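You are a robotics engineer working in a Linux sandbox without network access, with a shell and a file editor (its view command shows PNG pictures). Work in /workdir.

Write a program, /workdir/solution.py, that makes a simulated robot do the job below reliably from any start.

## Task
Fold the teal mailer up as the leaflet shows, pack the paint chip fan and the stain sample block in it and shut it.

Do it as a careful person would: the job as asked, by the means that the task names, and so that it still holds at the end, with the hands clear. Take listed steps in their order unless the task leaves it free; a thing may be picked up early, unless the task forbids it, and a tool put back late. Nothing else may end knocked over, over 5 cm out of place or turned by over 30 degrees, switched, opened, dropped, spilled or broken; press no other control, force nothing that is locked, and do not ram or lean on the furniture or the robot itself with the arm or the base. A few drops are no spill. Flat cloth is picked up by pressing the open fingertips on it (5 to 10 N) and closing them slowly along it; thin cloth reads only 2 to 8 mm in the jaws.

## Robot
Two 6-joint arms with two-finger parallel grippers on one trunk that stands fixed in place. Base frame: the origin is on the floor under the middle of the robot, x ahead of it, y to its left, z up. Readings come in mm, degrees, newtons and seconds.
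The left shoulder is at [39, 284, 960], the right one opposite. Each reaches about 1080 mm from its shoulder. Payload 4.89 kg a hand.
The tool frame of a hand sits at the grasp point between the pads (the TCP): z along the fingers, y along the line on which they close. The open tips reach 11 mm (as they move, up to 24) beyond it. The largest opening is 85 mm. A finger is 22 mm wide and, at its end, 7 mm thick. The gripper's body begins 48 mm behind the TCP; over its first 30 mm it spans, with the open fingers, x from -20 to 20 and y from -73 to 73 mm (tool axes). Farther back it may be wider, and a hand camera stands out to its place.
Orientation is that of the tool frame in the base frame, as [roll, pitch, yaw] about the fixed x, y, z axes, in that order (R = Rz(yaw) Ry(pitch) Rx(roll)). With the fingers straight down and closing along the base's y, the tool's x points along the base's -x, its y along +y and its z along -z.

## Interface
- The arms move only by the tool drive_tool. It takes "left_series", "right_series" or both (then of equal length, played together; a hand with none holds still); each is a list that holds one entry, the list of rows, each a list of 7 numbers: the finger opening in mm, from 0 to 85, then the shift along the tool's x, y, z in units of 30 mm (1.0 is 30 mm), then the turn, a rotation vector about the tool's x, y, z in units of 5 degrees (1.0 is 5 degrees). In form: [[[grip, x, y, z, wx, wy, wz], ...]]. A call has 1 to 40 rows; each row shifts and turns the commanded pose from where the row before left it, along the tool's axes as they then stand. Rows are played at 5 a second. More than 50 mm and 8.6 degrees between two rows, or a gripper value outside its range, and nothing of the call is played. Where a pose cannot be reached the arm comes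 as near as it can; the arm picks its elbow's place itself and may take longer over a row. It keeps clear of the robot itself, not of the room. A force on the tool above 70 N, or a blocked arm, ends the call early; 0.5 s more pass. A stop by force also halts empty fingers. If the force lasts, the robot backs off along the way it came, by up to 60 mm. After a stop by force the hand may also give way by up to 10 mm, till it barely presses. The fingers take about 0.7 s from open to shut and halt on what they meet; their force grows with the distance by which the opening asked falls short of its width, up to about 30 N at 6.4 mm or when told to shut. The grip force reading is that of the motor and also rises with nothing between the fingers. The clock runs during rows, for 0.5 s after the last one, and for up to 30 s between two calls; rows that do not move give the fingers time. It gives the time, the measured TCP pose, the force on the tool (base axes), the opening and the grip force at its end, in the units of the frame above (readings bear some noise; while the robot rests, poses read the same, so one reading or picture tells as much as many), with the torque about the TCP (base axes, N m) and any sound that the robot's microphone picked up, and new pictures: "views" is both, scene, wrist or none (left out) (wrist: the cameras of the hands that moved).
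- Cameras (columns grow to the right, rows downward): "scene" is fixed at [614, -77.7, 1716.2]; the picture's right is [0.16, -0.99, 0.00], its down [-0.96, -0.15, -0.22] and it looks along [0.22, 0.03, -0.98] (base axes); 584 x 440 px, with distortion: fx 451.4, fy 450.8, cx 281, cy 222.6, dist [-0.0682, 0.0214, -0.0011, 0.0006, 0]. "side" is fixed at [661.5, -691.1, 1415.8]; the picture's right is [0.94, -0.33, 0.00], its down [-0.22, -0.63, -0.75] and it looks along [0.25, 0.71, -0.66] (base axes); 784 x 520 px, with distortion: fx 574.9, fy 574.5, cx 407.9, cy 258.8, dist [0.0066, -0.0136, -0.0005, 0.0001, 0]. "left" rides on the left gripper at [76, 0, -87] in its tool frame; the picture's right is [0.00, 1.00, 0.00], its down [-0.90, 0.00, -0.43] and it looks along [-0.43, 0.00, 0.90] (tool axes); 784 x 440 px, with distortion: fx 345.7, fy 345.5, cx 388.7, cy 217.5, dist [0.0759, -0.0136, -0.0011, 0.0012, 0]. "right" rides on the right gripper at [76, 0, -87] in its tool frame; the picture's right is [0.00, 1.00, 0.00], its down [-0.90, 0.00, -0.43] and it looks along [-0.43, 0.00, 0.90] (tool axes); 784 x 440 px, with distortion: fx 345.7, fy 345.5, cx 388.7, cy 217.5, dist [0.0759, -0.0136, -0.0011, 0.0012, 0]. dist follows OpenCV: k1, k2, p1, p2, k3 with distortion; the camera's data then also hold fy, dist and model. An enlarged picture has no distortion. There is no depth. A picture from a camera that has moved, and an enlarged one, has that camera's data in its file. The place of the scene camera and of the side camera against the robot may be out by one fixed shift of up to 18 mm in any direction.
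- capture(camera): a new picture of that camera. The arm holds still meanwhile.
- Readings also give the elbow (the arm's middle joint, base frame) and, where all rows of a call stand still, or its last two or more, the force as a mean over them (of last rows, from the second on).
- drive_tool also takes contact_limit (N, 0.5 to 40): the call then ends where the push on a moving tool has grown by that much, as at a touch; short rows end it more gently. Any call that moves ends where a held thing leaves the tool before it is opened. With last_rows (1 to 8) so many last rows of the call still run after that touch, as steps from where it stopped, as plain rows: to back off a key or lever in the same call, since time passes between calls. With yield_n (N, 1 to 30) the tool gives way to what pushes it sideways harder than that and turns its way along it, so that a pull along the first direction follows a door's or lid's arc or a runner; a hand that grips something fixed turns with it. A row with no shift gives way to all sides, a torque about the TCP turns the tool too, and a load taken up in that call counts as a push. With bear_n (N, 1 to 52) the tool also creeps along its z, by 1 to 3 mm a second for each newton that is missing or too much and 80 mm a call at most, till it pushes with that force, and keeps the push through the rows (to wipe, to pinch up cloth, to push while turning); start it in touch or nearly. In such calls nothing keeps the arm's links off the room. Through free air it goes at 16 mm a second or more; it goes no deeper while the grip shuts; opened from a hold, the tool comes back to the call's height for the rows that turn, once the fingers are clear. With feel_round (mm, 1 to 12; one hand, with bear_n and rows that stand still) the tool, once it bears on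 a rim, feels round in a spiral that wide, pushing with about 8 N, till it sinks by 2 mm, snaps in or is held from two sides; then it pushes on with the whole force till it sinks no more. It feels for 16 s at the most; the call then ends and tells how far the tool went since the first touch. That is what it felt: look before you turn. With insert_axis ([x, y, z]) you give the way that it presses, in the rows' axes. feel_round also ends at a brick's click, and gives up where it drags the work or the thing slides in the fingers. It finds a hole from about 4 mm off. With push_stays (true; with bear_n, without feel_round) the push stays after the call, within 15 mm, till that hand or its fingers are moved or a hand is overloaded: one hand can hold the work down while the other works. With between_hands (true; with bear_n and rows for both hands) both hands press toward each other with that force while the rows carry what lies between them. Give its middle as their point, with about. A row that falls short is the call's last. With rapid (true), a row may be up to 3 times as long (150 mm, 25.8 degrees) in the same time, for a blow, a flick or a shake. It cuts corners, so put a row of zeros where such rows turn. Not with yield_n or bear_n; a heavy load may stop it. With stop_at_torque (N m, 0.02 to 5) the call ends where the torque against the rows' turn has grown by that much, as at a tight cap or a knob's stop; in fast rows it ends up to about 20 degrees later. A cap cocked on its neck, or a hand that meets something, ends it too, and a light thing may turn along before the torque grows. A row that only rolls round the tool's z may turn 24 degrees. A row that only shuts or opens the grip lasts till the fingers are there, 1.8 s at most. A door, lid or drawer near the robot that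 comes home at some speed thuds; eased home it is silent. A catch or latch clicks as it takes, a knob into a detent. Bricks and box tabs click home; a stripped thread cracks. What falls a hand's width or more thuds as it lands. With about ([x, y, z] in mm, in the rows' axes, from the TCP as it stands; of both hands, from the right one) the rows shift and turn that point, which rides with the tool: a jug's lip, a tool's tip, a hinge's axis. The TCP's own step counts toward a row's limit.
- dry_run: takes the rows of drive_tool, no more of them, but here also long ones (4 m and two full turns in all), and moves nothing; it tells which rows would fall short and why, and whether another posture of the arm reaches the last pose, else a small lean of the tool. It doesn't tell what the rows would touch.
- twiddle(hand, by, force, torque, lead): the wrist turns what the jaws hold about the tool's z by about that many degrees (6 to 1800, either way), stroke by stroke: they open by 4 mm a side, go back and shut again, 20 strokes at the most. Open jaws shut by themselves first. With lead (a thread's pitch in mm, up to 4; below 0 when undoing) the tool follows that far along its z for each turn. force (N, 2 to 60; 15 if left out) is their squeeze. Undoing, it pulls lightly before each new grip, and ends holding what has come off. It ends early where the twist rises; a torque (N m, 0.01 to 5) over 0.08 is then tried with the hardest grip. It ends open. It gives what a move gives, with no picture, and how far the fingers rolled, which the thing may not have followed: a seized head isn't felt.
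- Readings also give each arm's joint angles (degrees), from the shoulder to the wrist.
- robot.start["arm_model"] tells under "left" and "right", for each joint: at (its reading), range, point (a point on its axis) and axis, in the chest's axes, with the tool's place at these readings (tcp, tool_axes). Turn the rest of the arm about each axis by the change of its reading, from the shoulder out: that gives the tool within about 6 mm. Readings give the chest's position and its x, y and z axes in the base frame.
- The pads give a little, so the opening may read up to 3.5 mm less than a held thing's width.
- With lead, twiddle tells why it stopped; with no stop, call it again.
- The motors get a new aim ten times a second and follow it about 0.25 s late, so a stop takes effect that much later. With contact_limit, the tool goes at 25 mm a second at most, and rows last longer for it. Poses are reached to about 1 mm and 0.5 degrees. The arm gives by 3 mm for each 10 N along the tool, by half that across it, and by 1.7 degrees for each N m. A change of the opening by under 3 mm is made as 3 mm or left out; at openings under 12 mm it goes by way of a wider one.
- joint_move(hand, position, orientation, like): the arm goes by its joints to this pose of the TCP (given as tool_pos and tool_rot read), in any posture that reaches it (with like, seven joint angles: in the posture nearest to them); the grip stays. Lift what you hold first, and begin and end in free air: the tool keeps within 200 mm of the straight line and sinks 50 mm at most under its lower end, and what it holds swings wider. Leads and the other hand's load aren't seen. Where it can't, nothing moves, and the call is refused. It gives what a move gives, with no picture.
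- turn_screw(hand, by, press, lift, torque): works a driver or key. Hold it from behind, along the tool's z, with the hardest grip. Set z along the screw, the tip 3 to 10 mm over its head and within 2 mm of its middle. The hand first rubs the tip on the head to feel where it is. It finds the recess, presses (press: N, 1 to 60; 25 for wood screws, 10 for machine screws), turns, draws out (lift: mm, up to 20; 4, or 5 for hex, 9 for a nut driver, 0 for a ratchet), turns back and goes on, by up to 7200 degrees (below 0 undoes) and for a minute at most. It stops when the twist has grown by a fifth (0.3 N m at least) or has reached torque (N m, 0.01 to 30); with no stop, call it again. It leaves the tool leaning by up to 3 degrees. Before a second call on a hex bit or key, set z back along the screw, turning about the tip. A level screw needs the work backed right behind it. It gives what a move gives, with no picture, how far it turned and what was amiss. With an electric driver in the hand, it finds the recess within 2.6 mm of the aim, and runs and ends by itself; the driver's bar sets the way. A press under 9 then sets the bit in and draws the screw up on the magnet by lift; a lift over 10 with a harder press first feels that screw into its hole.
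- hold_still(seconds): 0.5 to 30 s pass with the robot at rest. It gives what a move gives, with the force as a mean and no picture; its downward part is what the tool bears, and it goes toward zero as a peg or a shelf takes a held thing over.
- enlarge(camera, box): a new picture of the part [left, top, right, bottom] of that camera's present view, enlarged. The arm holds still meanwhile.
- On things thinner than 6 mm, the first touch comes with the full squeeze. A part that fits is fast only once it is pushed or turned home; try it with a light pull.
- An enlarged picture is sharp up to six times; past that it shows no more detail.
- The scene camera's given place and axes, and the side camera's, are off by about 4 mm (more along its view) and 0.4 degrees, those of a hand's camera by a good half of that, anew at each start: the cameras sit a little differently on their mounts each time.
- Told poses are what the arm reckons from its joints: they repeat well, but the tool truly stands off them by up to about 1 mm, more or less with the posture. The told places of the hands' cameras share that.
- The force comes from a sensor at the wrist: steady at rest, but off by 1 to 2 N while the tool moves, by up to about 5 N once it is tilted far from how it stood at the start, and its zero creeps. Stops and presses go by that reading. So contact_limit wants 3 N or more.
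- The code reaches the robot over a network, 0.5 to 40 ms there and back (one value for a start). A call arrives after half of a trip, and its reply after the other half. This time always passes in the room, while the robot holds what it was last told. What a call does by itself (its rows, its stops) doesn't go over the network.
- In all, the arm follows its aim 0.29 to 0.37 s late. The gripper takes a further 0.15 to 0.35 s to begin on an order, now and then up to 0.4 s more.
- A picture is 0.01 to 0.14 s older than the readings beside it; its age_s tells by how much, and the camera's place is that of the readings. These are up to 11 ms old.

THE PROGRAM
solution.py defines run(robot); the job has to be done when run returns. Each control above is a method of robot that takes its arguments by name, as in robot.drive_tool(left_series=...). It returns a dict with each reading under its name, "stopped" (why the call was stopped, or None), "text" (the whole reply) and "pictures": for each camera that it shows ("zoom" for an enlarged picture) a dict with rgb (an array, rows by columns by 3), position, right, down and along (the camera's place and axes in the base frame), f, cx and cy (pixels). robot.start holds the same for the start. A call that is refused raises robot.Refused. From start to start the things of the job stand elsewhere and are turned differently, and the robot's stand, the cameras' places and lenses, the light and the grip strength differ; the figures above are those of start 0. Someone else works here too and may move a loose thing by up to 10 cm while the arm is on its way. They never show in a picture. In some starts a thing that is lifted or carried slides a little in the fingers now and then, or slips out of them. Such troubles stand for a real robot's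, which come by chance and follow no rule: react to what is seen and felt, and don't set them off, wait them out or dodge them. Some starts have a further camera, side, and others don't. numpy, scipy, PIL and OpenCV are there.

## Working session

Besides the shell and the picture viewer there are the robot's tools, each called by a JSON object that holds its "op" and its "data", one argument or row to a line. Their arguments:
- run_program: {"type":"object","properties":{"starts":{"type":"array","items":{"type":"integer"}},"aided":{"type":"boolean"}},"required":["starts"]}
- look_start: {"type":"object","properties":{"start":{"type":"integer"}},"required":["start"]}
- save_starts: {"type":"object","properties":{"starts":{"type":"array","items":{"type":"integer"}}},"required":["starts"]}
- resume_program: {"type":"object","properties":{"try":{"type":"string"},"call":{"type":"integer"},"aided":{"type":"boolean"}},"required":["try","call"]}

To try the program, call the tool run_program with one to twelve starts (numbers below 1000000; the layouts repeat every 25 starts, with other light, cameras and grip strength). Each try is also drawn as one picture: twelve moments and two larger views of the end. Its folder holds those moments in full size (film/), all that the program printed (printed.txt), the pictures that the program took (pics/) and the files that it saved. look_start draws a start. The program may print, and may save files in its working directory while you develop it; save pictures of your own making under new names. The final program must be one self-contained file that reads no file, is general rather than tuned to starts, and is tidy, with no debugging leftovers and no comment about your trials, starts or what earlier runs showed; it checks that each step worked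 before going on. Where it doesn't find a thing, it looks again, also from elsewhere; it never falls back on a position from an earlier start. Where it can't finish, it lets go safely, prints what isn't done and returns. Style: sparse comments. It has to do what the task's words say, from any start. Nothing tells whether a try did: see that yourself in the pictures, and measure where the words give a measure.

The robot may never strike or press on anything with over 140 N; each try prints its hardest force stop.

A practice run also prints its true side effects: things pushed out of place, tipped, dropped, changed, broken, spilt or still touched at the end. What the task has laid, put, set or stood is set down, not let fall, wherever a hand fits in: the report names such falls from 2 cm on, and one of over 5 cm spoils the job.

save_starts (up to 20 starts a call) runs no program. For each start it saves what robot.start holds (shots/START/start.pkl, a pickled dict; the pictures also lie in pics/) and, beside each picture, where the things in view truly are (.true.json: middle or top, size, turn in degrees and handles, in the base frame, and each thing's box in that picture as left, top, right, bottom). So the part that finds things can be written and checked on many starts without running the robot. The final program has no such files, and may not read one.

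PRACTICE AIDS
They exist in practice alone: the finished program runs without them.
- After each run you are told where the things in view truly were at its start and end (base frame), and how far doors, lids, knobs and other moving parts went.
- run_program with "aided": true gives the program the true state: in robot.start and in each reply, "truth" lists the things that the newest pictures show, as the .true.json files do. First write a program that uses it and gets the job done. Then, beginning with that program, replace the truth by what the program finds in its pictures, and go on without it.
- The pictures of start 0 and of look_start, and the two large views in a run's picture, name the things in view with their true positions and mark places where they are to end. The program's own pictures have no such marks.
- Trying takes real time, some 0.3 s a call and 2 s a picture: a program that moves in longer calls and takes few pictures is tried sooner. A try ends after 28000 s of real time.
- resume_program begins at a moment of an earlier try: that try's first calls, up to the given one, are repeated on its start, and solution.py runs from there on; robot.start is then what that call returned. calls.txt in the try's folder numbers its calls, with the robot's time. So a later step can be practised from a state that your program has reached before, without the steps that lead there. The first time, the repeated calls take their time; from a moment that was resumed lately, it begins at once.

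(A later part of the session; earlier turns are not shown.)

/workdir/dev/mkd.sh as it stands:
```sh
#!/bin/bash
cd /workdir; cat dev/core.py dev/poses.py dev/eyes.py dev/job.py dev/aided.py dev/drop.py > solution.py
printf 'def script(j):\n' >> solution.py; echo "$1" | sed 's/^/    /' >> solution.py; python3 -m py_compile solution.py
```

```bash
cd /workdir && cat dev/core.py dev/poses.py
```

```text
"""Fold the teal mailer, pack the paint chip fan and the stain sample block in it, and shut it.

A model of the card's panels is fitted to the hand cameras' pictures after every step; all grips and pushes
are given on that model. The blank is worked at the bench's edge, where a finger can get under its flaps.
"""
import re
from collections import namedtuple
from contextlib import suppress
from itertools import product

import cv2
import numpy as np
from scipy.ndimage import binary_fill_holes, distance_transform_edt, map_coordinates
from scipy.spatial.transform import Rotation

X, Y, Z = np.eye(3)
HAND = {1: "right", -1: "left"}
CAMERA = np.array([76, 0, -87])
CARD, WALL_HEIGHT = 2.8, 65.6
Pose = namedtuple("Pose", "p R w")
Good = namedtuple("Good", "name length width")
Leaning = namedtuple("Leaning", "side R middle offset")
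FAN, BLOCK = Good("paint chip fan", 125, 42), Good("stain sample block", 110, 50)
GOOD_HEIGHT = 18


class Trouble(Exception):
    pass


def unit(v):
    v = np.asarray(v, float)
    return v / np.linalg.norm(v)


def rot(axis, degrees):
    return Rotation.from_rotvec(unit(axis) * np.radians(degrees)).as_matrix()


def span(a, b, step):
    return np.linspace(a, b, int(np.ceil(abs(b - a) / step)) + 1)


# ---------------------------------------------------------------- the mailer
# Mailer frame: x to its right, y towards the lid, z up from the bench; mm.

def make_panels():
    """name: (parent, point on the crease, axis of the fold, outline on the flat blank)"""
    def both(half):
        return half + [(-x, y) for x, y in half[::-1]]

    panels = {
        "base": (None, None, None, both([(93.4, -51.4), (93.4, 51.4)])),
        "front": ("base", (0, -51.4), -X, both([(90, -114.2), (90, -51.4)])),
        "back": ("base", (0, 51.4), X, both([(90, 51.4), (90, 114.2)])),
        "lid": ("back", (0, 114.2), X, both([(82, 114.2), (82, 213.7)])),
        "tuck": ("lid", (0, 213.7), X,
                 both([(77, 213.7), (77, 248), (75.3, 256.4), (70.6, 263.6), (63.4, 268.3), (55, 270)])),
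    }
    ear = [(90, 54.5), (133.5, 54.5), (137, 58), (137, 96), (112, 110.5), (90, 112)]
    sides = {
        "front_ear": ("front", 90, [(x, -y) for x, y in ear]),
        "back_ear": ("back", 90, ear),
        "wing": ("lid", 82, [(82, 117), (92, 118.5), (105, 125), (120, 138.5), (135.5, 159), (135.5, 188), (82, 207)]),
        "outer": ("base", 93.4, [(93.4, -52.7), (156.3, -52.7), (156.3, 52.7), (93.4, 52.7)]),
        "top": ("outer", 156.3, [(156.3, -48.7), (163, -48.7), (163, 48.7), (156.3, 48.7)]),
        "inner": ("top", 163, [(163, -48.5), (223.6, -45.7), (223.6, 45.7), (163, 48.5)]),
    }
    for s in (1, -1):
        for name, (parent, x, outline) in sides.items():
            parent = (parent, s) if parent in sides else parent
            panels[name, s] = (parent, (s * x, 0), -s * Y, [(s * x, y) for x, y in outline])
    return {k: (*v[:3], np.array(v[3], float)) for k, v in panels.items()}


PANELS = make_panels()


def rim(outline, spacing):
    """Points along an outline and the directions of its edges there."""
    points, directions = [], []
    for a, b in zip(outline, np.roll(outline, -1, 0)):
        count = int(np.linalg.norm(b - a) / spacing) + 1
        points += [[*(a + (b - a) * (k + 0.5) / count), 0] for k in range(count)]
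        directions += [[*unit(b - a), 0]] * count
    return np.array(points), np.array(directions)


RIMS = {name: rim(panel[3], 7) for name, panel in PANELS.items()}


def panel_frames(angles):
    """Rotation and shift that carry each panel from the flat blank to its folded place."""
    frames = {}
    for name, (parent, point, axis, _) in PANELS.items():
        if parent is None:
            frames[name] = np.eye(3), np.zeros(3)
            continue
        R, t = frames[parent]
        turn = cv2.Rodrigues(axis * np.radians(angles.get(name, 0.0)))[0]
        hinge = np.array([*point, CARD / 2])
        frames[name] = R @ turn, t + R @ (hinge - turn @ hinge)
    return frames


def inside(outline, points):
    edge = np.roll(outline, -1, 0) - outline
    d = points[:, None, :2] - outline
    side = edge[:, 0] * d[..., 1] - edge[:, 1] * d[..., 0]
    return (side >= 0).all(1) | (side <= 0).all(1)


# ---------------------------------------------------------------- hand poses

def reach(width):
    """How far the fingertips stand beyond the TCP at this opening."""
    return 24.1 + 0.97 * (np.sqrt(57.15 ** 2 - (width / 2 - 5.6) ** 2) - 56.88)


def aim(wrist, camera=-Y):
    """Tool axes with the wrist in the one direction from the tips and the camera towards the other."""
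    z = -unit(wrist)
    x = unit(camera - z * (z @ camera))
    return np.stack([x, np.cross(z, x), z], 1)


def lean(right=0.0, back=0.0):
    return unit([np.tan(np.radians(right)), np.tan(np.radians(back)), 1])


HOME = aim(Z, -X)


def bearing(R):
    """The tool's lean from upright, as a rotation vector, and its twist from HOME."""
    axis = np.cross(-Z, R[:, 2])
    swing = axis / np.sinc(np.arccos(np.clip(-R[2, 2], -1, 1)) / np.pi)
    camera = Rotation.from_rotvec(-swing).apply(R[:, 0])
    return np.array([*swing, np.arctan2(-camera[1], -camera[0])])


def between(a, b, share):
    """A pose on the way from a to b that never winds the wrist past its limit."""
    *swing, twist = (1 - share) * bearing(a.R) + share * bearing(b.R)
    R = Rotation.from_rotvec(swing).as_matrix() @ rot(Z, np.degrees(twist)) @ HOME
    return Pose(a.p + share * (b.p - a.p), R, a.w + share * (b.w - a.w))


def to_arm(s, point):
    """The level way from a point to the axis about which this arm swings."""
    return np.array([60 - point[0], -420 * s - point[1], 0])


def reaching(s, point):
    """The direction of the wrist: upright, or leaning home where that is out of reach."""
    way = to_arm(s, point)
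    return Z + unit(way) * np.tan(np.radians(np.clip((np.linalg.norm(way) - 890) / 4, 0, 28)))


def tips_at(point, R, width=0.0):
    return Pose(np.asarray(point, float) - R[:, 2] * reach(width), R, width)


def finger_points(width):
    """Points on the edges of both fingers, in tool axes from the middle between the tips."""
    pad = [(x, y, -z) for x in (-11, 11) for y in (0, 6.5) for z in range(0, 38, 2)]
    back = [(x, 12.5, -z) for x in (-7, 7) for z in range(7, 42, 2)]
    end = [(x, y, 0) for x in range(-11, 12, 2) for y in (0, 3, 6.5)]
    one = np.array(pad + back + end) + [0, width / 2, 0]
    return np.vstack([one, one * [1, -1, 1]])


def standing(x, y, z, R, width=0.0):
    """Fingers whose lowest point is at height z."""
    return tips_at([x, y, z - (finger_points(width) @ R[2]).min()], R, width)


def against(panel, at, angles, R, gap=0.0):
    """Shut fingers touching the outer face of a panel near the place `at` of the flat blank."""
    F, t = panel_frames(angles)[panel]
    points = finger_points(0) @ R.T @ F + [*at, 0]
    depth = points[inside(PANELS[panel][3], points), 2].max()
    return tips_at(F @ [*at, -depth - gap] + t, R)


def astride(panel, at, angles, wrist, camera, width):
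    """Jaws on both faces of a panel; the directions are those of the flat blank."""
    F, t = panel_frames(angles)[panel]
    return Pose(F @ ([*at, CARD / 2] + unit(wrist) * reach(CARD)) + t, F @ aim(wrist, camera), width)


def shifted(pose, by, width=None):
    return Pose(pose.p + np.asarray(by, float), pose.R, pose.w if width is None else width)


def drawn_back(pose, by, width=None):
    return shifted(pose, -pose.R[:, 2] * by, width)


class Place:
    """A level frame on the bench."""

    def __init__(self, origin, yaw):
        self.origin, self.yaw, self.R = np.array(origin, float), float(yaw), rot(Z, yaw)

    def point(self, p):
        return self.origin + np.asarray(p, float) @ self.R.T

    def local(self, p):
        return (np.asarray(p, float) - self.origin) @ self.R

    def pose(self, pose):
        return Pose(self.point(pose.p), self.R @ pose.R, pose.w)

    @property
    def hand(self):
        return 1 if self.origin[1] < 0 else -1

    def turn_to(self, other):
        return (other.yaw - self.yaw + 180) % 360 - 180

    def way_to(self, other, steps=12):
        return [Place(self.origin + f * (other.origin - self.origin), self.yaw + f * self.turn_to(other))
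                for f in np.linspace(0, 1, steps + 1)]

    def near(self, other, shift, turn=360):
        return np.linalg.norm((other.origin - self.origin)[:2]) < shift and abs(self.turn_to(other)) < turn


# ---------------------------------------------------------------- the arms

class Arms:
    def __init__(self, robot):
        self.robot, self.reply, self.sounds = robot, robot.start, ""
        self.goal = {s: self.measured(s) for s in HAND}

    def read(self, s, name):
        return np.array(self.reply[f"{HAND[s]}_{name}"], float)

    def measured(self, s):
        R = Rotation.from_euler("xyz", self.read(s, "tool_rot"), degrees=True).as_matrix()
        return Pose(self.read(s, "tool_pos"), R, float(np.clip(self.read(s, "width"), 0, 85)))

    def force(self, s):
        return self.read(s, "mean force" if f"{HAND[s]}_mean force" in self.reply else "ft_force")

    def rows(self, paths, step, turn):
        rows, poses = {s: [] for s in paths}, {s: [self.goal[s]] for s in paths}
        for i in range(max(map(len, paths.values()))):
            legs = {}
            for s, path in paths.items():
                a, b = poses[s][-1], path[min(i, len(path) - 1)]
                legs[s] = a, b, Rotation.from_matrix(a.R.T @ b.R).as_rotvec(degrees=True)
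            n = max(int(max(np.linalg.norm(b.p - a.p) / step, np.linalg.norm(v) / turn) - 1e-6) + 1
                    for a, b, v in legs.values())
            for s, (a, b, v) in legs.items():
                shift, dR = (b.p - a.p) / n, Rotation.from_rotvec(v / n, degrees=True).as_matrix()
                for k in range(1, n + 1):
                    last = poses[s][-1]
                    width = b.w if abs(b.w - a.w) < 1e-6 or k == n else a.w + (b.w - a.w) * k / n
                    rows[s].append([float(x) for x in (width, *(last.R.T @ shift / 30), *(v / n / 5))])
                    poses[s].append(Pose(last.p + shift, last.R @ dR, width))
        return rows, poses

    def move(self, paths, step=40.0, turn=8.0, laden=False, **options):
        """Drive one or both hands through their poses; tells whether a touch ended the move."""
        while len(next(iter(paths.values()))):
            rows, poses = self.rows(paths, step, turn)
            self.reply = self.robot.drive_tool(**{f"{HAND[s]}_series": [rows[s][:40]] for s in paths}, **options)
            self.sounds += "".join(line for line in self.reply["text"].splitlines() if line.startswith("heard"))
            stopped = self.reply["stopped"]
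            for s in paths:
                self.goal[s] = poses[s][:41][-1]
                if "out of reach" in self.reply["text"] and np.linalg.norm(self.goal[s].p - self.measured(s).p) > 10:
                    stopped = stopped or f"the {HAND[s]} hand fell short of its pose"
            if stopped or "bear_n" in options:
                self.sync(*paths)
            if stopped and "as much as was asked" in stopped:
                return True
            if stopped and (laden or "left the tool" not in stopped):
                raise Trouble(stopped)
            row = re.search(r"row (\d+)", stopped or "")
            paths = {s: poses[s][min(int(row[1]), len(rows[s])) if row else 41:] for s in paths}
        return False

    def sync(self, *hands):
        """In free air the commanded pose is the measured one."""
        for s in hands:
            self.goal[s] = self.measured(s)._replace(w=self.goal[s].w)

    def settle(self, s, rows=2, **options):
        return self.move({s: [self.goal[s]] * rows}, **options)


# ---------------------------------------------------------------- grips and pushes, in the mailer frame

def in_corner(corner, R, gap):
    """Shut fingers on the bench in the nook between an ear and a side wall."""
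    points = finger_points(0) @ R.T
    floor = points[:, 2].min()
    low = points[points[:, 2] < floor + 2.3, :2] * corner
    x, y = (np.array([137, 52.7]) + gap - low.min(0)) * corner
    return tips_at([x, y, -floor], R)


def on_base(x, y, right, back, camera=-Y):
    return standing(x, y, CARD, aim(lean(right, back), camera))


def on_wing(s, back, lid, wing, width, at=(89, 131), swing=30):
    angles = {"back": back, "lid": lid, ("wing", s): wing}
    return astride(("wing", s), (s * at[0], at[1]), angles, rot(Z, swing * s) @ X * s, -Y, width)


def under_front(s, fold, gap=0.0):
    """A shut finger on the outside of the front wall, near its overhanging end."""
    tilt = np.radians(np.interp(fold, [0, 45, 130], [63, 64, 50]))
    R = aim(Z * np.cos(tilt) + rot(Z, s * 38) @ -Y * np.sin(tilt), Z)
    return against("front", (s * 74, -103), {"front": fold}, R, gap)


def on_front(x, fold, camera, width):
    return astride("front", (x, -84), {"front": fold}, -Y, camera, width)


def on_back_end(s, fold, width):
    return astride("back", (s * 76, 77), {"back": fold}, rot(Z, 30 * s) @ X * s, Y, width)


def at_ear(wall, s, fold, bend, gap=0.0):
    out = 1 if wall == "back" else -1
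    if wall == "back":
        R = aim(lean(s * np.interp(bend, [120, 170], [52, 56]), np.interp(bend, [-10, 30, 120, 170], [15, 0, -8, -24])))
    else:
        R = aim(lean(s * 42, np.interp(bend, [-30, 0, 90, 170], [-24, -14, -4, 14])))
    return against((wall + "_ear", s), (s * 123, out * 70), {wall: fold, (wall + "_ear", s): bend}, R, gap)


def side_angles(s, total):
    return {("outer", s): min(total, 90), ("top", s): np.clip(total - 90, 0, 90), ("inner", s): max(total - 180, 0)}


def under_side(s, fold, gap=0.0):
    """A shut finger on the outside of the outer wall, from below the overhang until it stands."""
    tilt = np.radians(np.interp(fold, [0, 45, 90], [61, 61, 50]))
    swing = np.interp(fold, [20, 80], [1, 0])
    R = aim(Z * np.cos(tilt) + rot(Z, -s * 70 * swing) @ X * s * np.sin(tilt), -Y - Z * swing)
    return against(("outer", s), (s * 141, -37), side_angles(s, fold), R, gap)


def across_side(s, inner, outer, z):
    """Upright jaws across a side wall, their pads at the two distances from the mailer's middle."""
    return tips_at([s * (inner + outer) / 2, -8, z], aim(Z), outer - inner)


def round_corner(s, inner, outer):
    """Open jaws with one fingertip on the side wall's inner panel and the other outside the front corner."""
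    inner, outer = np.multiply([inner, outer], [s, 1, 1])
    across = unit(outer - inner)
    R = aim(Z - across * across[2], s * np.cross(across, Z))
    return tips_at((inner + outer) / 2, R, np.linalg.norm(outer - inner))


def squeezing(s, aside, rock=0.0, width=0.0):
    """Jaws across the front corner, set towards the side wall, the inner pad higher than the outer one by `rock`."""
    outer = np.array([89, -57.2, 24.5]) + rot(Z, 40) @ X * aside
    return round_corner(s, outer + rot(Z, 40) @ Y * max(width, 19) + Z * rock, outer)._replace(w=width)


BACK_FOLD = [(a, np.interp(a, [60, 146], [0, -52]), np.interp(a, [0, 50], [30, 0])) for a in span(0, 146, 7)]
BACK_EASE = [(a, np.interp(a, [80, 146], [-25, -52]), 0) for a in span(140, 80, 8)]
ROLL = [((112, 4, 102), (89, -55, 52)), ((86, 4, 100), (84, -52, 52)), ((64, 2, 88), (84, -52.5, 52)),
        ((51, 0, 75), (85.5, -53, 51)), ((43, 2, 62), (86.5, -54, 48)), ((43, 2, 46), (86.5, -54, 42)),
        ((51, -10, 34), (87, -55, 32)), ((59, -22, 25), (87.5, -56, 25))]


def lid_angles(lid, tuck=0.0, **more):
    return {"back": 90, "lid": lid, "tuck": tuck, **more}


def on_tuck(s, x, lid, tuck, width):
    return astride("tuck", (x, 243), lid_angles(lid, tuck), Y, X * s, width)


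def at_wing(s, bend, gap=0.0):
    side = rot(Z, -s * np.interp(bend, [0, 90, 170], [0, 25, 55])) @ X * s
    R = aim(Z * np.cos(np.radians(55)) + side * np.sin(np.radians(55)), Z)
    return against(("wing", s), (s * 119, 170), {**lid_angles(0), ("wing", s): bend}, R, gap)


def on_wall_top(s):
    return tips_at([s * 98.5, -22, 65], aim(lean(s * 17, -6), X * s))


def behind_lid(s, lid, gap=0.0):
    R = aim(lean(s * 40, np.interp(lid, [-10, 60], [12, 0])), -Y)
    return against("lid", (s * 25, 192), lid_angles(lid), R, gap)


def over_ridge(s, lid, tuck, width=36):
    """Open jaws with one tip on the lid and one on the tuck flap."""
    behind, bend = np.interp(tuck, [57, 116], [13, 32]), np.radians(tuck)
    ahead = np.sqrt(width ** 2 - (behind * np.sin(bend)) ** 2) - behind * np.cos(bend)
    frames = panel_frames(lid_angles(lid, tuck))
    a = frames["lid"][0] @ [s * 25, 213.7 - behind, 0] + frames["lid"][1]
    b = frames["tuck"][0] @ [s * 25, 213.7 + ahead, 0] + frames["tuck"][1]
    return tips_at((a + b) / 2, aim(np.cross(X, a - b), X * s), width + 2)


def on_lid(s, lid, width, back):
    """The rear finger of open jaws on the lid, near its front crease."""
    F, t = panel_frames(lid_angles(lid))["lid"]
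    middle = F @ [s * 25, 186, 0] + t - rot(X, -back) @ Y * width / 2
    return tips_at(middle, aim(lean(0, back), X * s), width)


def on_good(s, good, place, height):
    """Jaws across a thing that lies in this place, in its own frame."""
    wrist = reaching(s, place.origin) @ place.R
    wrist[1] = np.clip(wrist[1], -0.14, 0.14)
    return standing(0, 0, height, aim(wrist, X), good.width)


def viewpoint(s, target, back=115, aside=255):
    """A hand whose camera sees the target from that hand's side; the arm stays about as narrow as the shoulders."""
    eye = np.array([min(target[0] - back, 730), np.clip(target[1] * 0.7 - s * aside, -260, 260), target[2] + 385])
    R = aim(eye - target - Z * 50, Z + Y * s * 0.3) @ rot(Y, 15)
    return Pose(eye - R @ CAMERA, R, 85.0)


def overview(x, y, bench):
    """A hand whose camera sees the stretch of bench that begins at x, round y."""
    R = aim(lean(-12), -X)
    return Pose([x - 30, y, bench + 470] - R @ CAMERA, R, 85.0)
```

```bash
cd /workdir && sed -n 1,300p dev/job.py
```

```text
# ---------------------------------------------------------------- the job

class Job:
    def __init__(self, robot):
        self.robot, self.arms, self.step = robot, Arms(robot), "find the mailer"
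        self.bench = min(pose.p[2] for pose in self.arms.goal.values()) - 250
        self.edge = self.box = self.near = self.leaning = None
        self.angles, self.seen_angles, self.goods, self.locked = {}, {}, {}, set()
        self.mounts, self.views, self.blank_views, self.blank = {}, [], [], None

    # ------------------------------------------------------------ moving about

    def go(self, paths, **options):
        """Move along poses given in the mailer's frame."""
        return self.arms.move({s: [self.box.pose(p) for p in path] for s, path in paths.items()}, **options)

    def grip(self, s, width):
        self.arms.move({s: [self.arms.goal[s]._replace(w=width)] * 3})
        return self.arms.measured(s).w

    def pinch(self, s, least=1.5, most=5.5):
        width = self.grip(s, 0)
        self.log(f"pinch {width:.1f} {self.arms.read(s, 'grasp_force'):.0f}N")
        if not least < width < most:
            raise Trouble(f"the {HAND[s]} hand missed its hold")

    def aloft(self, s, pose):
        way = to_arm(s, pose.p - pose.R[:, 2] * 260)
        return shifted(pose, Z * max(self.bench + 275 - pose.p[2], 0) + unit(way) * max(np.linalg.norm(way) - 850, 0))

    def fly(self, targets):
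        """Up, across and down to poses in the base frame, above all that stands on the bench."""
        paths = {}
        for s, pose in targets.items():
            up, over = self.aloft(s, self.arms.goal[s]), self.aloft(s, pose)
            paths[s] = [between(up, over, share) for share in np.linspace(0, 1, 5)] + [pose] * 4
        self.arms.move(paths, step=48, turn=8.4)
        self.arms.sync(*targets)

    def arrive(self, s, pose):
        self.fly({s: self.box.pose(pose)})

    def park(self, *hands):
        self.fly({s: viewpoint(s, self.box.origin) for s in hands})

    def touch_down(self, s, depth, force=4):
        """Sink until the fingers touch; gives the hand's height there."""
        if not self.arms.move({s: [shifted(self.arms.goal[s], -Z * depth)]}, step=2, contact_limit=force):
            raise Trouble("found nothing under the fingers")
        return self.arms.goal[s].p[2]

    def hold_down(self, s, pose, force=38):
        self.arrive(s, shifted(pose, Z * 9))
        self.touch_down(s, 17)
        held = self.arms.goal[s]
        self.arms.settle(s, 8, bear_n=force, push_stays=True,
                         insert_axis=[float(x) for x in held.R.T @ unit(0.15 * unit(to_arm(s, held.p)) - Z)])

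    def let_up(self, s):
        held = shifted(self.arms.goal[s], Z * 26)
        self.arms.move({s: [held, drawn_back(held, 110)]}, step=20)

    def withdraw(self, s):
        """Set down what is carried, open what is pinched and draw the hand back the way it points."""
        self.arms.sync(s)
        width = self.arms.measured(s).w
        if self.arms.goal[s].w == 0 and width > FAN.width - 4:
            self.arms.move({s: [shifted(self.arms.goal[s], -Z * 90)]}, step=4, contact_limit=4)
        if width > 1.5:
            self.grip(s, max(min(width + 22, 48), width + 5) if width < 58 else width)
        elif self.arms.force(s)[2] > 15:
            return self.let_up(s)
        self.arms.move({s: [drawn_back(self.arms.goal[s], 90)]}, step=15)

    def let_go(self):
        for s in sorted(HAND, key=lambda s: self.arms.force(s)[2]):
            if self.arms.goal[s].p[2] < self.bench + 240:
                with suppress(Trouble):
                    self.withdraw(s)
        if self.box:
            self.park(*HAND)

    def attempt(self, step, action, done, tries=4):
        """Repeat an action, with a new look each time, until its result is seen."""
        self.step, failure = step, "it did not stay as it should"
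        for _ in range(tries):
            try:
                action()
            except (Trouble, self.robot.Refused) as error:
                failure = error
                self.log(f"trouble {error}")
                self.let_go()
            self.look()
            if done():
                return
        raise Trouble(failure)

    def folded(self, least, *panels):
        return all(self.angles.get(panel, 0) > least for panel in panels)

    # ------------------------------------------------------------ looking

    def view(self, camera):
        return View(camera, self.robot.capture(camera=camera)["pictures"][camera], self.mounts.get(camera, np.zeros(6)))

    def view_from(self, poses):
        self.fly(poses)
        self.views = [self.view(HAND[s]) for s in poses]
        return self.views

    def find_mailer(self):
        place = find_blank(self.view("scene"))
        for x, y in ((500, 370), (500, 200), (650, 200)):
            if place is None:
                views = self.view_from({s: overview(x, -s * y, self.bench) for s in HAND}) + [self.view("scene")]
                place = next(filter(None, map(find_blank, views)), None)
        if place is None:
            raise Trouble("it is nowhere to be seen")
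        return place

    def calibrate(self, height, doubt):
        """The flat blank, seen from several sides, tells how the hands' cameras sit on their mounts."""
        start = Place([*self.blank.origin[:2], height], self.blank.yaw)
        self.blank, _, self.mounts = fit(self.blank_views, start, {}, bend=0, lift=doubt, calibrate=True)
        self.bench = self.blank.origin[2]
        for view in self.blank_views:
            view.mount = self.mounts[view.camera]

    def survey(self):
        for _ in range(3):
            place = self.find_mailer()
            self.bench = place.origin[2]
            sides = self.view_from({s: viewpoint(s, place.origin, 30, 220) for s in HAND})
            place = next(filter(None, map(find_blank, sides)), place)
            self.blank = fit(sides, place, {}, bend=0, lift=30)[0]
            self.bench = self.blank.origin[2]
            self.edge = find_edge(sides, self.bench)
            if self.edge is None:
                continue
            self.blank_views = sides + self.view_from({s: overview(self.edge, -s * 260, self.bench) for s in HAND})
            self.calibrate(self.bench, 30)
            if max(view.misfit(self.blank, {}) for view in self.blank_views) < 0.03:
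                self.box, self.edge = self.blank, find_edge(sides, self.bench) or self.edge
                return
        raise Trouble("it could not be measured")

    def measure_mailer(self, views, allowed):
        """Its place and folds, starting from how it should be and from how it last was."""
        starts = [(self.box, self.angles), (self.box, self.seen_angles)]
        for widely in (False, True):
            if widely and not self.folded(20, "back"):
                starts = [(place, {}) for place in map(find_blank, views) if place] + starts
            for place, angles in starts:
                place = Place([*place.origin[:2], self.bench], place.yaw)
                place, angles, _ = fit(views, *(search(views, place, angles) if widely else (place, angles)))
                misfit = max(view.misfit(place, angles) for view in views)
                self.log(f"misfit {misfit:.3f}") if misfit > 0.01 else None
                if misfit < allowed:
                    return place, angles
        return None

    def look(self):
        """Measure the mailer, from further places if need be; the last look allows for a thing that hides a part."""
        for aside, allowed in ((0, 0.03), (-60, 0.03), (60, 0.03), (0, 0.1)):
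            target = self.box.origin + X * aside
            views = self.view_from({s: viewpoint(s, target) for s in HAND})
            for view in views:
                view.ignore_beyond(max(self.edge + 370, target[0] + 280), self.bench)
            found = self.measure_mailer(views, allowed)
            if found:
                self.box, self.seen_angles = found
                self.angles = dict(self.seen_angles)
                if np.linalg.norm(self.box.origin - target) < 110:
                    return
        raise Trouble("the mailer could not be made out")

    def locate(self, good):
        """Find a thing on the bench, from further places if need be."""
        for x, y, enough in ((0, 260, 0.38), (-20, 380, 0.34), (110, 300, 0.3),
                             (-70, 200, 0.3), (130, 380, 0.28), (0, 260, 0.22)):
            views = self.view_from({s: overview(self.edge + x, -s * y, self.bench) for s in HAND})
            score, place = find_good(views, good, (self.edge + 5, self.edge + 450), (-680, 680), self.bench)
            self.log(f"locate {good.name} {score:.2f}", good, place)
            if score > enough:
                self.goods[good] = place
                return place
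        raise Trouble(f"the {good.name} is nowhere to be seen")

    def look_closely(self, s, good):
        """Measure a thing anew from the hand above it; tells whether it is to be seen."""
        place = self.goods[good]
        score, found = find_good([self.view(HAND[s])], good, *(place.origin[:2, None] + [-110, 110]), self.bench)
        self.log(f"closely {good.name} {score:.2f}", good, found)
        if score < (0.22 if np.linalg.norm(found.origin - place.origin) < 15 else 0.4):
            return False
        self.goods[good] = Place(found.origin, found.yaw + 180 * round((place.yaw - found.yaw) / 180))
        return True

    def in_tray(self, good, floor):
        """Tells whether a thing lies flat in the tray; if not, finds it on a side wall or on the bench."""
        flat = find_good(self.views, good, *(self.box.origin[:2, None] + [-32, 32]), self.bench + floor)[0]
        aslant, leaning = find_leaning(self.views, good, self.box, floor)
        self.log(f"in tray {good.name} {flat:.2f} lean {aslant:.2f} {leaning.middle}")
        self.leaning = leaning if aslant > max(flat, 0.43) else None
        return not self.leaning and (flat > 0.3 or self.locate(good).near(self.box, 45))

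    # ------------------------------------------------------------ making room

    def sideways(self):
        return Place([self.edge + 50, 0, self.bench], 180 * round(self.box.yaw / 180))

    def lid_away(self):
        return Place([self.edge + 16, 0, self.bench], -90)

    def way_sideways(self):
        pulled = Place([min(self.box.origin[0], self.edge + 130), *self.box.origin[1:]], self.box.yaw)
        return self.box.way_to(pulled, 4) + pulled.way_to(self.sideways())

    def room(self, good, place):
        """How far a thing in this place stays from all that the blank will sweep over."""
        blank = np.vstack([points for points, _ in RIMS.values()])
        tray = blank[blank[:, 1] < 114]
        swept = np.vstack([p.point(blank) for p in self.way_sideways()]
                          + [p.point(tray) for p in self.sideways().way_to(self.lid_away())])
        beyond = np.abs(place.local(swept)[:, :2]) - [good.length / 2, good.width / 2]
        return np.linalg.norm(np.maximum(beyond, 0), axis=1).min()

    def make_room(self, good):
        s, grasp = self.pick(good, 4)
        place = self.goods[good]
        wide = max(370, abs(place.origin[1]))
        spots = [Place([self.edge + x, -s * y, self.bench], 180)
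                 for x in range(130, 291, 40) for y in range(330, 471, 20)]
        spot = max(spots, key=lambda p: min(self.room(good, p), 45) - np.linalg.norm(p.origin - place.origin) / 100
                   - max(abs(p.origin[1]) - wide, 0) / 3)
        route = [shifted(p.pose(grasp), Z * 14) for p in place.way_to(spot, 4)]
        self.arms.move({s: route + route[-1:] * 2}, step=20, turn=6, laden=True)
        self.arms.move({s: [shifted(spot.pose(grasp), -Z * 3)]}, step=3, contact_limit=4)
        self.grip(s, good.width + 16)
        self.goods[good] = spot

    def hover(self, good):
        """Bring a hand low over a thing, following it if it is moved meanwhile; gives that hand."""
        for _ in range(6):
            place = self.goods[good] = Place(self.goods[good].origin, (self.goods[good].yaw - 90) % 180 + 90)
            s = place.hand
            self.fly({s: drawn_back(place.pose(on_good(s, good, place, 4)), 125, 85), -s: viewpoint(-s, self.box.origin)})
            if not self.look_closely(s, good):
                self.locate(good)
            elif place.near(self.goods[good], 20, 12):
                place = self.goods[good]
                self.arms.move({s: [drawn_back(place.pose(on_good(s, good, place, 4)), 30, 85)] * 3}, step=25)
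                if self.look_closely(s, good) and place.near(self.goods[good], 8, 6):
                    return s
        raise Trouble(f"the {good.name} could not be made out from close by")

    def pick(self, good, height):
        """Take a thing by its long sides; gives the hand, and the grasp in the thing's own frame."""
        s = self.hover(good)
        place = self.goods[good]
        grasp = on_good(s, good, place, height)
        ready = place.pose(grasp)._replace(w=good.width + 22)
        self.arms.move({s: [drawn_back(ready, 28)] * 2})
        if self.arms.move({s: [ready]}, step=5, contact_limit=6):
            raise Trouble(f"the fingers landed on something beside the {good.name}")
        self.pinch(s, good.width - 4, good.width + 3)
        return s, grasp._replace(w=0)

    def lay_sideways(self):
        """Cage the blank between two fingertips and slide it until one side overhangs the bench's edge."""
        places = self.way_sideways()
        first, last = places[0], places[-1]
        m = self.near = -1 if last.R[0, 0] > 0 else 1
        way = 1 if first.turn_to(last) >= 0 else -1
        camera = -Y * np.sign(places[10].R[0, 1] or 1)

        def finger(s, place, gap, height):
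            corner = np.array([-m * way * s, m * s])
            R = aim(reaching(s, place.point([*(corner * [146, 62]), 0])) @ place.R, camera)
            return shifted(place.pose(in_corner(corner, R, gap)), Z * height)

        self.fly({s: finger(s, first, 10, 9) for s in HAND})
        if max(self.view(camera).misfit(first, {}) for camera in HAND.values()) > 0.05:
            raise Trouble("the blank is not where it was seen")
        floor = {s: self.touch_down(s, 18) - finger(s, first, 10, 0).p[2]
                 for s in HAND if self.arms.goal[s].p[0] > self.edge + 18}
        self.calibrate(first.origin[2] + np.mean(list(floor.values())), 0.3)
        level = {s: floor.get(s, min(floor.values())) - 2 for s in HAND}
        self.log(f"floor {np.array(list(floor.values())) + first.origin[2] - 721.8}")
        self.arms.move({s: [finger(s, first, 10, level[s]), finger(s, first, 1.2, level[s])] for s in HAND}, step=4)
        self.arms.move({s: [finger(s, place, 1.2, level[s]) for place in places] for s in HAND}, step=8, turn=3)
        self.arms.move({s: [finger(s, last, 8, level[s]), finger(s, last, 8, 12), finger(s, last, 8, 120)] for s in HAND})
        self.box = last

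    # ------------------------------------------------------------ the tray

    def fold_back(self):
        m = self.near
```

```bash
cd /workdir && sed -n 300,575p dev/job.py; cat dev/aided.py dev/drop.py
```

```text
        m = self.near
        self.hold_down(-m, on_base(0, -12, 0, -40))
        self.arrive(m, shifted(on_wing(m, 0, 0, 62, 60), [m * 62, 25, 70]))
        self.go({m: [shifted(on_wing(m, 0, 0, 48, 60), [m * 46, 18, 4]), on_wing(m, *BACK_FOLD[0], 60)]}, step=20)
        self.pinch(m)
        self.go({m: [on_wing(m, *angles, 0) for angles in BACK_FOLD]}, step=10, turn=6)
        self.log("back")
        self.go({m: [on_wing(m, *angles, 0) for angles in BACK_EASE]}, step=10, turn=6)
        self.grip(m, 36)
        self.go({m: [on_wing(m, *BACK_EASE[-1], 36, (158, 172), 55)]}, step=15)
        self.let_up(-m)
        self.angles.update(back=62, lid=-20)

    def fold_front(self):
        m = self.near
        self.hold_down(m, on_base(0, 18, 0, 4))
        self.arrive(-m, drawn_back(under_front(m, -8, 3), 45))
        self.go({-m: [under_front(m, fold) for fold in span(-8, 134, 6)]}, step=10, turn=6)
        self.log("front")
        self.go({-m: [under_front(m, fold) for fold in span(125, 60, 12)]
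                 + [drawn_back(under_front(m, 55), 50)]}, step=14)
        self.park(-m)
        self.let_up(m)
        self.angles.update(front=64)

    def turn_lid_away(self):
        s, m = -self.near, self.near
        grasp = on_front(m * 30, 78, X * m, 50)
        self.arrive(s, drawn_back(grasp, 45))
        self.go({s: [grasp]}, step=15)
        self.pinch(s)
        upright = on_front(m * 30, 88, X * m, 0)
        route = [place.pose(upright) for place in self.box.way_to(self.lid_away())]
        self.arms.move({s: route}, step=15, turn=6, laden=True)
        self.box = self.lid_away()
        self.grip(s, 36)

    def fold_ear(self, wall, s, fold, most):
        start = at_ear(wall, s, fold, -12, 14)
        self.arrive(s, drawn_back(start, 65))
        self.go({s: [start]}, step=25)
        push = [at_ear(wall, s, np.interp(bend, [-12, 20], [fold, 90]), bend) for bend in span(-12, most, 10)]
        self.go({s: push}, step=9)
        self.log(f"{wall} ear")
        self.go({s: [at_ear(wall, s, 90, bend) for bend in span(most - 15, 55, 20)]
                 + [drawn_back(at_ear(wall, s, 90, 55), 70)]}, step=14)
        self.angles[wall + "_ear", s] = most / 2

    def crease_side(self, s):
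        """Turn both ears in and raise the outer wall once, so that it no longer lies flat."""
        self.hold_down(-s, on_base(-s * 10, 8, -s * 3, -4))
        walls_held = self.folded(70, ("outer", -s))
        for wall in ("front", "back"):
            if not self.folded(45, (wall + "_ear", s)):
                self.fold_ear(wall, s, *((85, 172) if walls_held else (75, 140)))
        self.arrive(s, drawn_back(under_side(s, -6, 3), 50))
        self.go({s: [under_side(s, fold) for fold in span(-6, 92, 6)]}, step=9, turn=5)
        self.log("outer")
        self.go({s: [under_side(s, fold) for fold in span(80, 32, 12)] + [drawn_back(under_side(s, 28), 60)]}, step=15)
        self.park(s)
        self.let_up(-s)
        self.angles["outer", s] = 41

    def take_side(self, s):
        self.arrive(s, across_side(s, 72, 108, 80))
        self.go({s: [across_side(s, 72, 108, 27)]}, step=15)
        self.pinch(s, 7, 12)

    def roll_side(self, s):
        """Roll the side wall over the ears while the other hand keeps the tray and its back wall in place."""
        first, holder = round_corner(s, *ROLL[0]), {}
        if self.folded(70, ("outer", -s)):
            self.take_side(-s)
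        else:
            entry = on_back_end(-s, self.angles["back"], 45)
            self.arrive(-s, drawn_back(entry, 90))
            self.go({-s: [entry]}, step=15)
            self.pinch(-s)
            holder = {-s: [on_back_end(-s, 90, 0)]}
        approach = [shifted(first, [s * x, -38, z]) for x, z in ((135, -38), (95, -34), (42, -12), (2, -6))]
        self.arrive(s, approach[0])
        self.go({s: approach[1:]}, step=10)
        self.log("approached") if self.verbose else None
        self.go({s: [first], **holder}, step=5, turn=4)
        self.log("first") if self.verbose else None
        for stage in ROLL[1:]:
            self.go({s: [round_corner(s, *stage)]}, step=6, turn=5)
            self.log(f"stage w{self.arms.measured(s).w:.0f}/{self.arms.goal[s].w:.0f} {self.arms.measured(-s).w:.1f} {self.arms.read(-s, 'grasp_force'):.0f}N") if self.verbose else None
        self.log("rolled")
        self.angles.update({**side_angles(s, 270), ("front_ear", s): 90, ("back_ear", s): 90, "front": 86, "back": 88})
        self.lock_side(s)
        self.grip(-s, 32)
        self.arms.move({-s: [drawn_back(self.arms.goal[-s], 80)]}, step=20)

    def lock_side(self, s):
        """Squeeze the double wall at its front corner and press on its top until the tab clicks into the base."""
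        self.arms.sounds = ""
        for aside in (2, 2, 2, 5, 5, -1, -1, 3, 3, 3):
            self.go({s: [squeezing(s, aside)] * 4}, step=4)
            jammed = self.arms.measured(s).w > 22 + aside
            self.log(f"squeezed {self.arms.measured(s).w} {self.arms.read(s, 'grasp_force'):.0f}N")
            self.go({s: [squeezing(s, aside, rock) for rock in ((2.5, 2.5, -1) if jammed else (-1.5,))]}, turn=2)
            self.go({s: [squeezing(s, aside, width=40)] * 3}, step=6)
            if "click" in self.arms.sounds:
                break
        clear, above = shifted(squeezing(s, 1, width=40), [s * 3, -4, 0]), tips_at([s * 89, 2, 73], aim(Z))
        self.go({s: [clear, shifted(clear, Z * 70), shifted(above, Z * 17)] + [above] * 3}, step=20)
        for _ in range(2):
            self.go({s: [shifted(above, -Z * 20)]}, step=2, contact_limit=18)
            self.log("pressed")
            self.go({s: [above]}, step=5)
        if "click" in self.arms.sounds:
            self.locked.add(s)
        self.park(s)

    def relock_side(self, s):
        self.take_side(-s)
        wide = squeezing(s, 1, width=52)
        self.arrive(s, shifted(wide, [s * 4, -5, 60]))
        self.go({s: [shifted(wide, [s * 4, -5, 0])]}, step=15)
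        self.lock_side(s)
        self.grip(-s, 32)

    # ------------------------------------------------------------ packing and shutting

    def packing_place(self):
        return Place([np.clip(700, self.edge + 48, self.edge + 100), 0, self.bench], -90)

    def slide_tray(self):
        self.take_side(-1)
        grasp = across_side(-1, 85.3, 94.8, 27)._replace(w=0)
        self.arms.move({-1: [self.packing_place().pose(grasp)]}, step=12, turn=4, laden=True)
        self.box = self.packing_place()
        self.grip(-1, 32)

    def carry_in(self, good):
        """Bring a thing in over the side wall, clear of the lid; gives the hand, and the grasp in the tray's frame."""
        s, grasp = self.pick(good, 2.5)
        start = self.goods[good]
        lifted = shifted(start.pose(grasp), Z * 25)
        grasp = Place(np.zeros(3), 180 * round((start.yaw - self.box.yaw) / 180)).pose(grasp)
        route = [self.box.pose(shifted(grasp, [s * x, 0, z])) for x, z in ((240, 25), (175, 78), (0, 78))]
        self.arms.move({s: [lifted] + route + route[-1:] * 2}, step=20, turn=6, laden=True)
        return s, grasp

    def take_leaning(self, good):
        """Take a thing that leans on a side wall just below that wall's top, and hold it level over the tray."""
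        s, R, middle, offset = self.leaning
        grasp = standing(-s * (offset - 14), 0, 3.5, aim(Z, -X * s), good.width)._replace(w=0)
        inward = -np.clip(middle[1] / 3, -3, 3) * Y
        hold = Pose(middle + inward + R @ grasp.p, R @ grasp.R, good.width + 15)
        self.arrive(s, drawn_back(hold, 40))
        self.go({s: [hold]}, step=5, contact_limit=8)
        self.pinch(s, good.width - 4, good.width + 3)
        route = [drawn_back(hold, 15, 0), shifted(grasp, [middle[0], 0, 82])] + [shifted(grasp, Z * 82)] * 3
        self.go({s: route}, step=15, turn=5, laden=True)
        return s, grasp

    def pack(self, good, floor):
        """Set a thing down in the tray, on what lies at that height."""
        s, grasp = self.take_leaning(good) if self.leaning else self.carry_in(good)
        self.arms.sync(s)
        lowest = max(floor - 3, 17)
        self.go({s: [shifted(grasp, Z * (lowest + 16))] * 3}, step=12, laden=True)
        self.go({s: [shifted(grasp, Z * lowest)]}, step=2, contact_limit=4)
        self.log("placed")
        self.grip(s, good.width + 5)
        self.go({s: [shifted(grasp, Z * 78, good.width + 5)]}, step=12)

    def take_tuck(self, s):
        """Pinch the tuck flap from above and stand the lid upright."""
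        upright = on_tuck(s, -s * 20, 0, 0, 70)
        slope = np.radians(self.angles["back"] + self.angles["lid"] - 90)
        grasp = tips_at([-s * 20, 51.4 - 135 * np.sin(slope), 64 + 129 * np.cos(slope)], aim(lean(0, -12), X * s), 76)
        self.arrive(s, shifted(grasp, Z * 45))
        self.go({s: [grasp, upright]}, step=15)
        self.pinch(s)
        self.angles["lid"] = -4

    def fold_wing(self, s):
        self.take_tuck(-s)
        start = at_wing(s, -12, 14)
        self.arrive(s, drawn_back(start, 65))
        self.go({s: [start]}, step=25)
        self.go({s: [at_wing(s, bend) for bend in span(-12, 172, 10)]}, step=9)
        self.log("wing")
        self.go({s: [at_wing(s, bend) for bend in span(157, 60, 20)] + [drawn_back(at_wing(s, 60), 70)]}, step=14)
        self.park(s)
        self.grip(-s, 50)
        self.angles["wing", s] = 88

    def fold_tuck(self):
        self.hold_down(-1, on_wall_top(-1), 22)
        self.take_tuck(1)
        self.go({1: [on_tuck(1, -20, -50 * share, 115 * share, 0) for share in span(0, 1, 0.08)]}, step=10, turn=6)
        self.log("tuck")
        self.go({1: [on_tuck(1, -20, lid, 65 - lid, 0) for lid in span(-50, 5, 8)]}, step=10, turn=6)
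        self.grip(1, 36)
        self.go({1: [drawn_back(on_tuck(1, -20, 5, 60, 36), 70)]}, step=20)
        self.park(1)
        self.let_up(-1)
        self.angles["tuck"] = 58

    def lower_lid(self):
        """Tip the lid forward, so that the wings go in between the side walls."""
        self.hold_down(-1, on_wall_top(-1), 22)
        start = behind_lid(1, self.angles["lid"] - 8, 10)
        self.arrive(1, drawn_back(start, 90))
        self.go({1: [start]}, step=25)
        self.go({1: [behind_lid(1, lid) for lid in span(self.angles["lid"], 67, 6)]}, step=9)
        self.log("lid")
        self.go({1: [behind_lid(1, lid) for lid in span(60, 20, 10)] + [drawn_back(behind_lid(1, 20), 60)]}, step=15)
        self.park(1)
        self.let_up(-1)
        self.angles["lid"] = 32

    def shut_lid(self):
        """Bend the tuck flap under between the jaws, lead it in behind the front wall and press the lid home."""
        self.hold_down(-1, on_wall_top(-1), 22)
        lid = min(self.angles["lid"], 46)
        self.arrive(1, drawn_back(over_ridge(1, lid, 57), 45))
        bending = ((lid, 57), (46, 64), (46, 80), (47, 100), (48, 118))
        self.go({1: [over_ridge(1, *angles) for angles in bending]}, step=6, turn=4)
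        self.log("ridge")
        self.go({1: [over_ridge(1, 58, 118), over_ridge(1, 67, 111)]}, step=5, turn=4)
        self.log("entered")
        self.go({1: [on_lid(1, 67, 70, -20)] + [on_lid(1, lid, 70, -10) for lid in span(70, 82, 4)]
                 + [on_lid(1, 82, 70, 8)] * 3}, step=5, turn=5)
        self.angles.update(lid=90, tuck=90)
        self.touch_down(1, 30, 8)
        self.log(f"pressed at {self.box.local(self.arms.goal[1].p)[2] - on_lid(1, 82, 70, 8).p[2]:.1f}")
        self.park(1)
        self.let_up(-1)

    def do(self):
        self.survey()
        for good in (FAN, BLOCK):
            if self.room(good, self.locate(good)) < 22:
                self.attempt(f"move the {good.name} aside", lambda: self.make_room(good),
                             lambda: self.room(good, self.locate(good)) > 12)
        self.attempt("slide the blank to the edge", self.lay_sideways, lambda: self.box.near(self.sideways(), 8, 3))
        self.attempt("fold the back wall", self.fold_back, lambda: self.folded(45, "back"))
        self.attempt("fold the front wall", self.fold_front, lambda: self.folded(45, "front"))
        self.attempt("turn the mailer", self.turn_lid_away, lambda: self.box.near(self.lid_away(), 9, 4))
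        for s, side in HAND.items():
            self.attempt(f"turn the {side} ears in", lambda: self.crease_side(s),
                         lambda: self.folded(45, ("front_ear", s), ("back_ear", s)) and self.folded(25, ("outer", s)))
            self.attempt(f"roll the {side} wall", lambda: self.roll_side(s),
                         lambda: self.folded(75, ("outer", s), ("inner", s)))
        for s, side in HAND.items():
            if s not in self.locked:
                self.attempt(f"lock the {side} wall", lambda: self.relock_side(s), lambda: s in self.locked)
        self.attempt("slide the tray onto the bench", self.slide_tray, lambda: self.box.near(self.packing_place(), 15, 6))
        for good, floor in ((FAN, CARD), (BLOCK, CARD + GOOD_HEIGHT)):
            self.attempt(f"pack the {good.name}", lambda: self.pack(good, floor), lambda: self.in_tray(good, floor))
        for s, side in HAND.items():
            self.attempt(f"fold the {side} wing", lambda: self.fold_wing(s), lambda: self.folded(78, ("wing", s)))
        self.attempt("fold the tuck flap", self.fold_tuck, lambda: self.folded(42, "tuck"))
        self.attempt("lower the lid", self.lower_lid, lambda: self.folded(20, "lid"))
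        self.attempt("shut the lid", self.shut_lid, lambda: self.folded(84, "lid"))


def run(robot):
    job = Job(robot)
    try:
        job.do()
        print("Done: the mailer is folded, packed and shut.")
    except (Trouble, robot.Refused) as error:
        print(f"Not done: could not {job.step} ({error}); the steps after that are left undone.")
        with suppress(Trouble, robot.Refused):
            job.let_go()


import pickle
np.set_printoptions(suppress=True,precision=1,linewidth=200)
SH={'front wall':'F','back wall':'B','lid':'L','tuck flap':'T','left lid wing':'lW','right lid wing':'rW','left front ear':'lFE','right front ear':'rFE','left back ear':'lBE','right back ear':'rBE','left outer wall':'lO','right outer wall':'rO','left wall top':'lT','right wall top':'rT','left inner wall':'lI','right inner wall':'rI'}
KEY={'F':'front','B':'back','L':'lid','T':'tuck',**{a+k:(n,s) for a,s in(('l',-1),('r',1)) for k,n in dict(W='wing',FE='front_ear',BE='back_ear',O='outer',T='top',I='inner').items()}}
def say(t): open('log.txt','a').write(t+'\n')
class Spy:
    def __init__(s,robot): s.r=robot; s.start=robot.start; s.Refused=robot.Refused; s.n=0; s.T={}; s.ALL={}; s.take(robot.start); s.clock=0
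    def take(s,r):
        s.last=r
        if r.get('truth'):
            s.T={t['name']:t for t in r['truth']}
            for n in('teal mailer',FAN.name,BLOCK.name):
                if n in s.T and n in s.ALL and (m:=np.linalg.norm(np.subtract(s.T[n]['centre'],s.ALL[n]['centre'])))>12 and n!='teal mailer': say(f'  ({s.n}) {n} went {m:.0f} to z{s.T[n]["centre"][2]-731:.0f}')
            s.ALL.update(s.T)
        s.clock=r.get('clock',getattr(s,'clock',0))
    def __getattr__(s,k):
        f=getattr(s.r,k)
        def g(**kw):
            r=f(**kw); s.n+=1; s.take(r)
            for l in r['text'].split('\n'):
                if l.startswith('heard'): say('  '+l)
                if 'out of reach' in l: say(f'  [{s.n}] SHORT '+l[:5]+l[l.find(':'):][:130])
            if r.get('stopped') and 'as much as' not in r['stopped']: say(f'  [{s.n}] '+r['stopped'][:70])
            return r
        return g
def true_box(T,bench=721.8):
    m=T['teal mailer']; yaw=m['yaw']; est=[(np.degrees(np.arctan2(t['axis'][1],t['axis'][0]))-yaw+45)%90-45 for n in('left outer wall','right outer wall','front wall','back wall') if (t:=T.get('teal mailer '+n))]
    return Place([*m['centre'][:2],bench],yaw+(np.mean(est) if est else 0))
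def true_angles(T): return {KEY[SH[n[12:]]]:t['now'] for n,t in T.items() if 'now' in t}
def short(A): return ' '.join(f'{n}={A[k]:.0f}' for n,k in KEY.items() if k in A and abs(A[k])>(9 if n[-1]=='W' else 3.5) and abs(A[k]-90)>(5.5 if n[1:] in('T','I') else 2.5))
class Dev(Job):
    verbose=False; count=0; skip=None; stop=None; limit=3
    def log(s,tag="",good=None,place=None):
        o=f'[{s.robot.n} t{s.robot.clock:.0f}] {tag}'; T=s.robot.ALL
        if good:
            if good.name in T:
                t=Place([*T[good.name]['centre'][:2],s.bench],T[good.name]['yaw']); o+=f' err {t.local(place.origin)[:2].round()} {(t.turn_to(place)+90)%180-90:.0f}'
            return say(o)
        for h in HAND:
            f=s.arms.force(h)@s.box.R
            if s.arms.measured(h).p[2]<s.bench+230 and np.linalg.norm(f)>5: o+=f'|{HAND[h][0]}{f.round().astype(int)}'
        T=s.robot.T
        if 'teal mailer' in T:
            b=true_box(T); o+=f'|{s.box.local(b.origin)[:2].round().astype(int)} {s.box.turn_to(b):.0f} '+short(true_angles(T))
        say(o)
    def view(s,c):
        v=super().view(c); s.count+=1
        pickle.dump(dict(step=s.step,camera=c,pic=s.robot.last['pictures'][c],mount=v.mount,bench=s.bench,T=s.robot.T,angles=dict(s.angles),box=None if s.box is None else(s.box.origin,s.box.yaw),edge=s.edge),open(f'view_{s.count:02d}.pkl','wb'))
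        return v
    def survey(s):
        if not s.skip: super().survey(); s.log(f'survey bench {s.bench-721.8:.1f} edge {s.edge:.1f}')
    def calibrate(s,*a):
        super().calibrate(*a); T=s.robot.ALL
        say(f'  cal z {s.bench-721.8:.1f} '+(f"err {true_box(T).local(s.blank.origin)[:2]} " if 'teal mailer' in T else '')+f'{s.mounts}')
    def look(s):
        prior=s.box; super().look(); T=s.robot.ALL; ta=true_angles(s.robot.T)
        pickle.dump({k:getattr(s,k) for k in('bench','edge','near','angles','seen_angles','locked','mounts')}|dict(box=(s.box.origin,s.box.yaw),goods={g.name:(p.origin,p.yaw) for g,p in s.goods.items()}),open(f'state_{s.robot.n:03d}.pkl','wb'))
        s.log(f'== {s.step} (off {prior.local(s.box.origin)[:2].round().astype(int)} {prior.turn_to(s.box):.0f}; '+(' '.join(f'{n}~{s.angles[k]:.0f}/{ta[k]:.0f}' for n,k in KEY.items() if k in ta and abs(s.angles[k]-ta[k])>7) if ta else short(s.angles))+')')
    def attempt(s,step,action,done,**kw):
        if s.skip and not step.startswith(s.skip): return
        if s.stop and step.startswith(s.stop): raise Trouble('stop')
        s.skip=None; super().attempt(step,action,done,s.limit)
    def locate(s,g):
        return s.goods[g] if s.skip and not s.skip.startswith('move') else super().locate(g)
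def resume(j,run,call,skip):
    d=pickle.load(open(f'/workdir/runs/{run}/state_{call:03d}.pkl','rb')) if isinstance(run,str) else run
    d['box']=Place(*d['box']); d['goods']={g:Place(*d['goods'][g.name]) for g in(FAN,BLOCK) if g.name in d['goods']}; j.__dict__.update(d); j.skip=skip; j.robot.n=call
def run(robot):
    j=Dev(Spy(robot))
    try: script(j); print('DONE')
    except Trouble as e: print('TROUBLE',j.step,str(e)[:200]); say(f'TROUBLE {j.step} {e}')
def drop_at(j, plan):
    """lets a good go at a given distance from the tray's middle, as a slip would"""
    real=j.pack
    def where(good,tag):
        t=j.robot.ALL[good.name]; say(f"{tag}: {j.box.local(t['centre'])} yaw {t['yaw']} tilt {t.get('tilt')}")
    def pack(good,floor):
        if not plan.get(good.name):
            real(good,floor); j.robot.capture(camera='left'); return where(good,'packed')
        u=plan[good.name].pop(0)
        s,grasp=j.take_leaning(good) if j.leaning else j.carry_in(good)
        j.go({s:[Place([u[0],u[1],78],u[2]).pose(grasp)]*3},step=20,laden=True)
        j.grip(s,good.width+10); j.robot.hold_still(seconds=1)
        j.robot.capture(camera=HAND[s]); where(good,f'dropped at {u}')
        raise Trouble('slip')
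    j.pack=pack
```

```bash
cd /workdir && dev/mkd.sh "resume(j,'060_start122',164,'pack the paint'); j.stop='fold the right wing'; j.limit=4; drop_at(j,{FAN.name:[(-70,12,0),(-120,0,5)],BLOCK.name:[(65,-10,0),(108,0,0)]}); j.do()" && ls runs/060_start122 | head -40; grep -n -i "force\|stop" runs/068_start440/calls.txt | head -30; cat runs/068_start440/printed.txt
```

```text
calls.txt
film
film.png
log.txt
pics
printed.txt
solution.py
state_025.pkl
state_039.pkl
state_050.pkl
state_058.pkl
state_077.pkl
state_107.pkl
state_126.pkl
state_156.pkl
state_164.pkl
state_179.pkl
state_194.pkl
state_206.pkl
state_218.pkl
state_233.pkl
state_245.pkl
state_258.pkl
view_01.pkl
view_02.pkl
view_03.pkl
view_04.pkl
view_05.pkl
view_06.pkl
view_07.pkl
view_08.pkl
view_09.pkl
view_10.pkl
view_11.pkl
view_12.pkl
view_13.pkl
view_14.pkl
view_15.pkl
view_16.pkl
view_17.pkl
Done: the mailer is folded, packed and shut.
```

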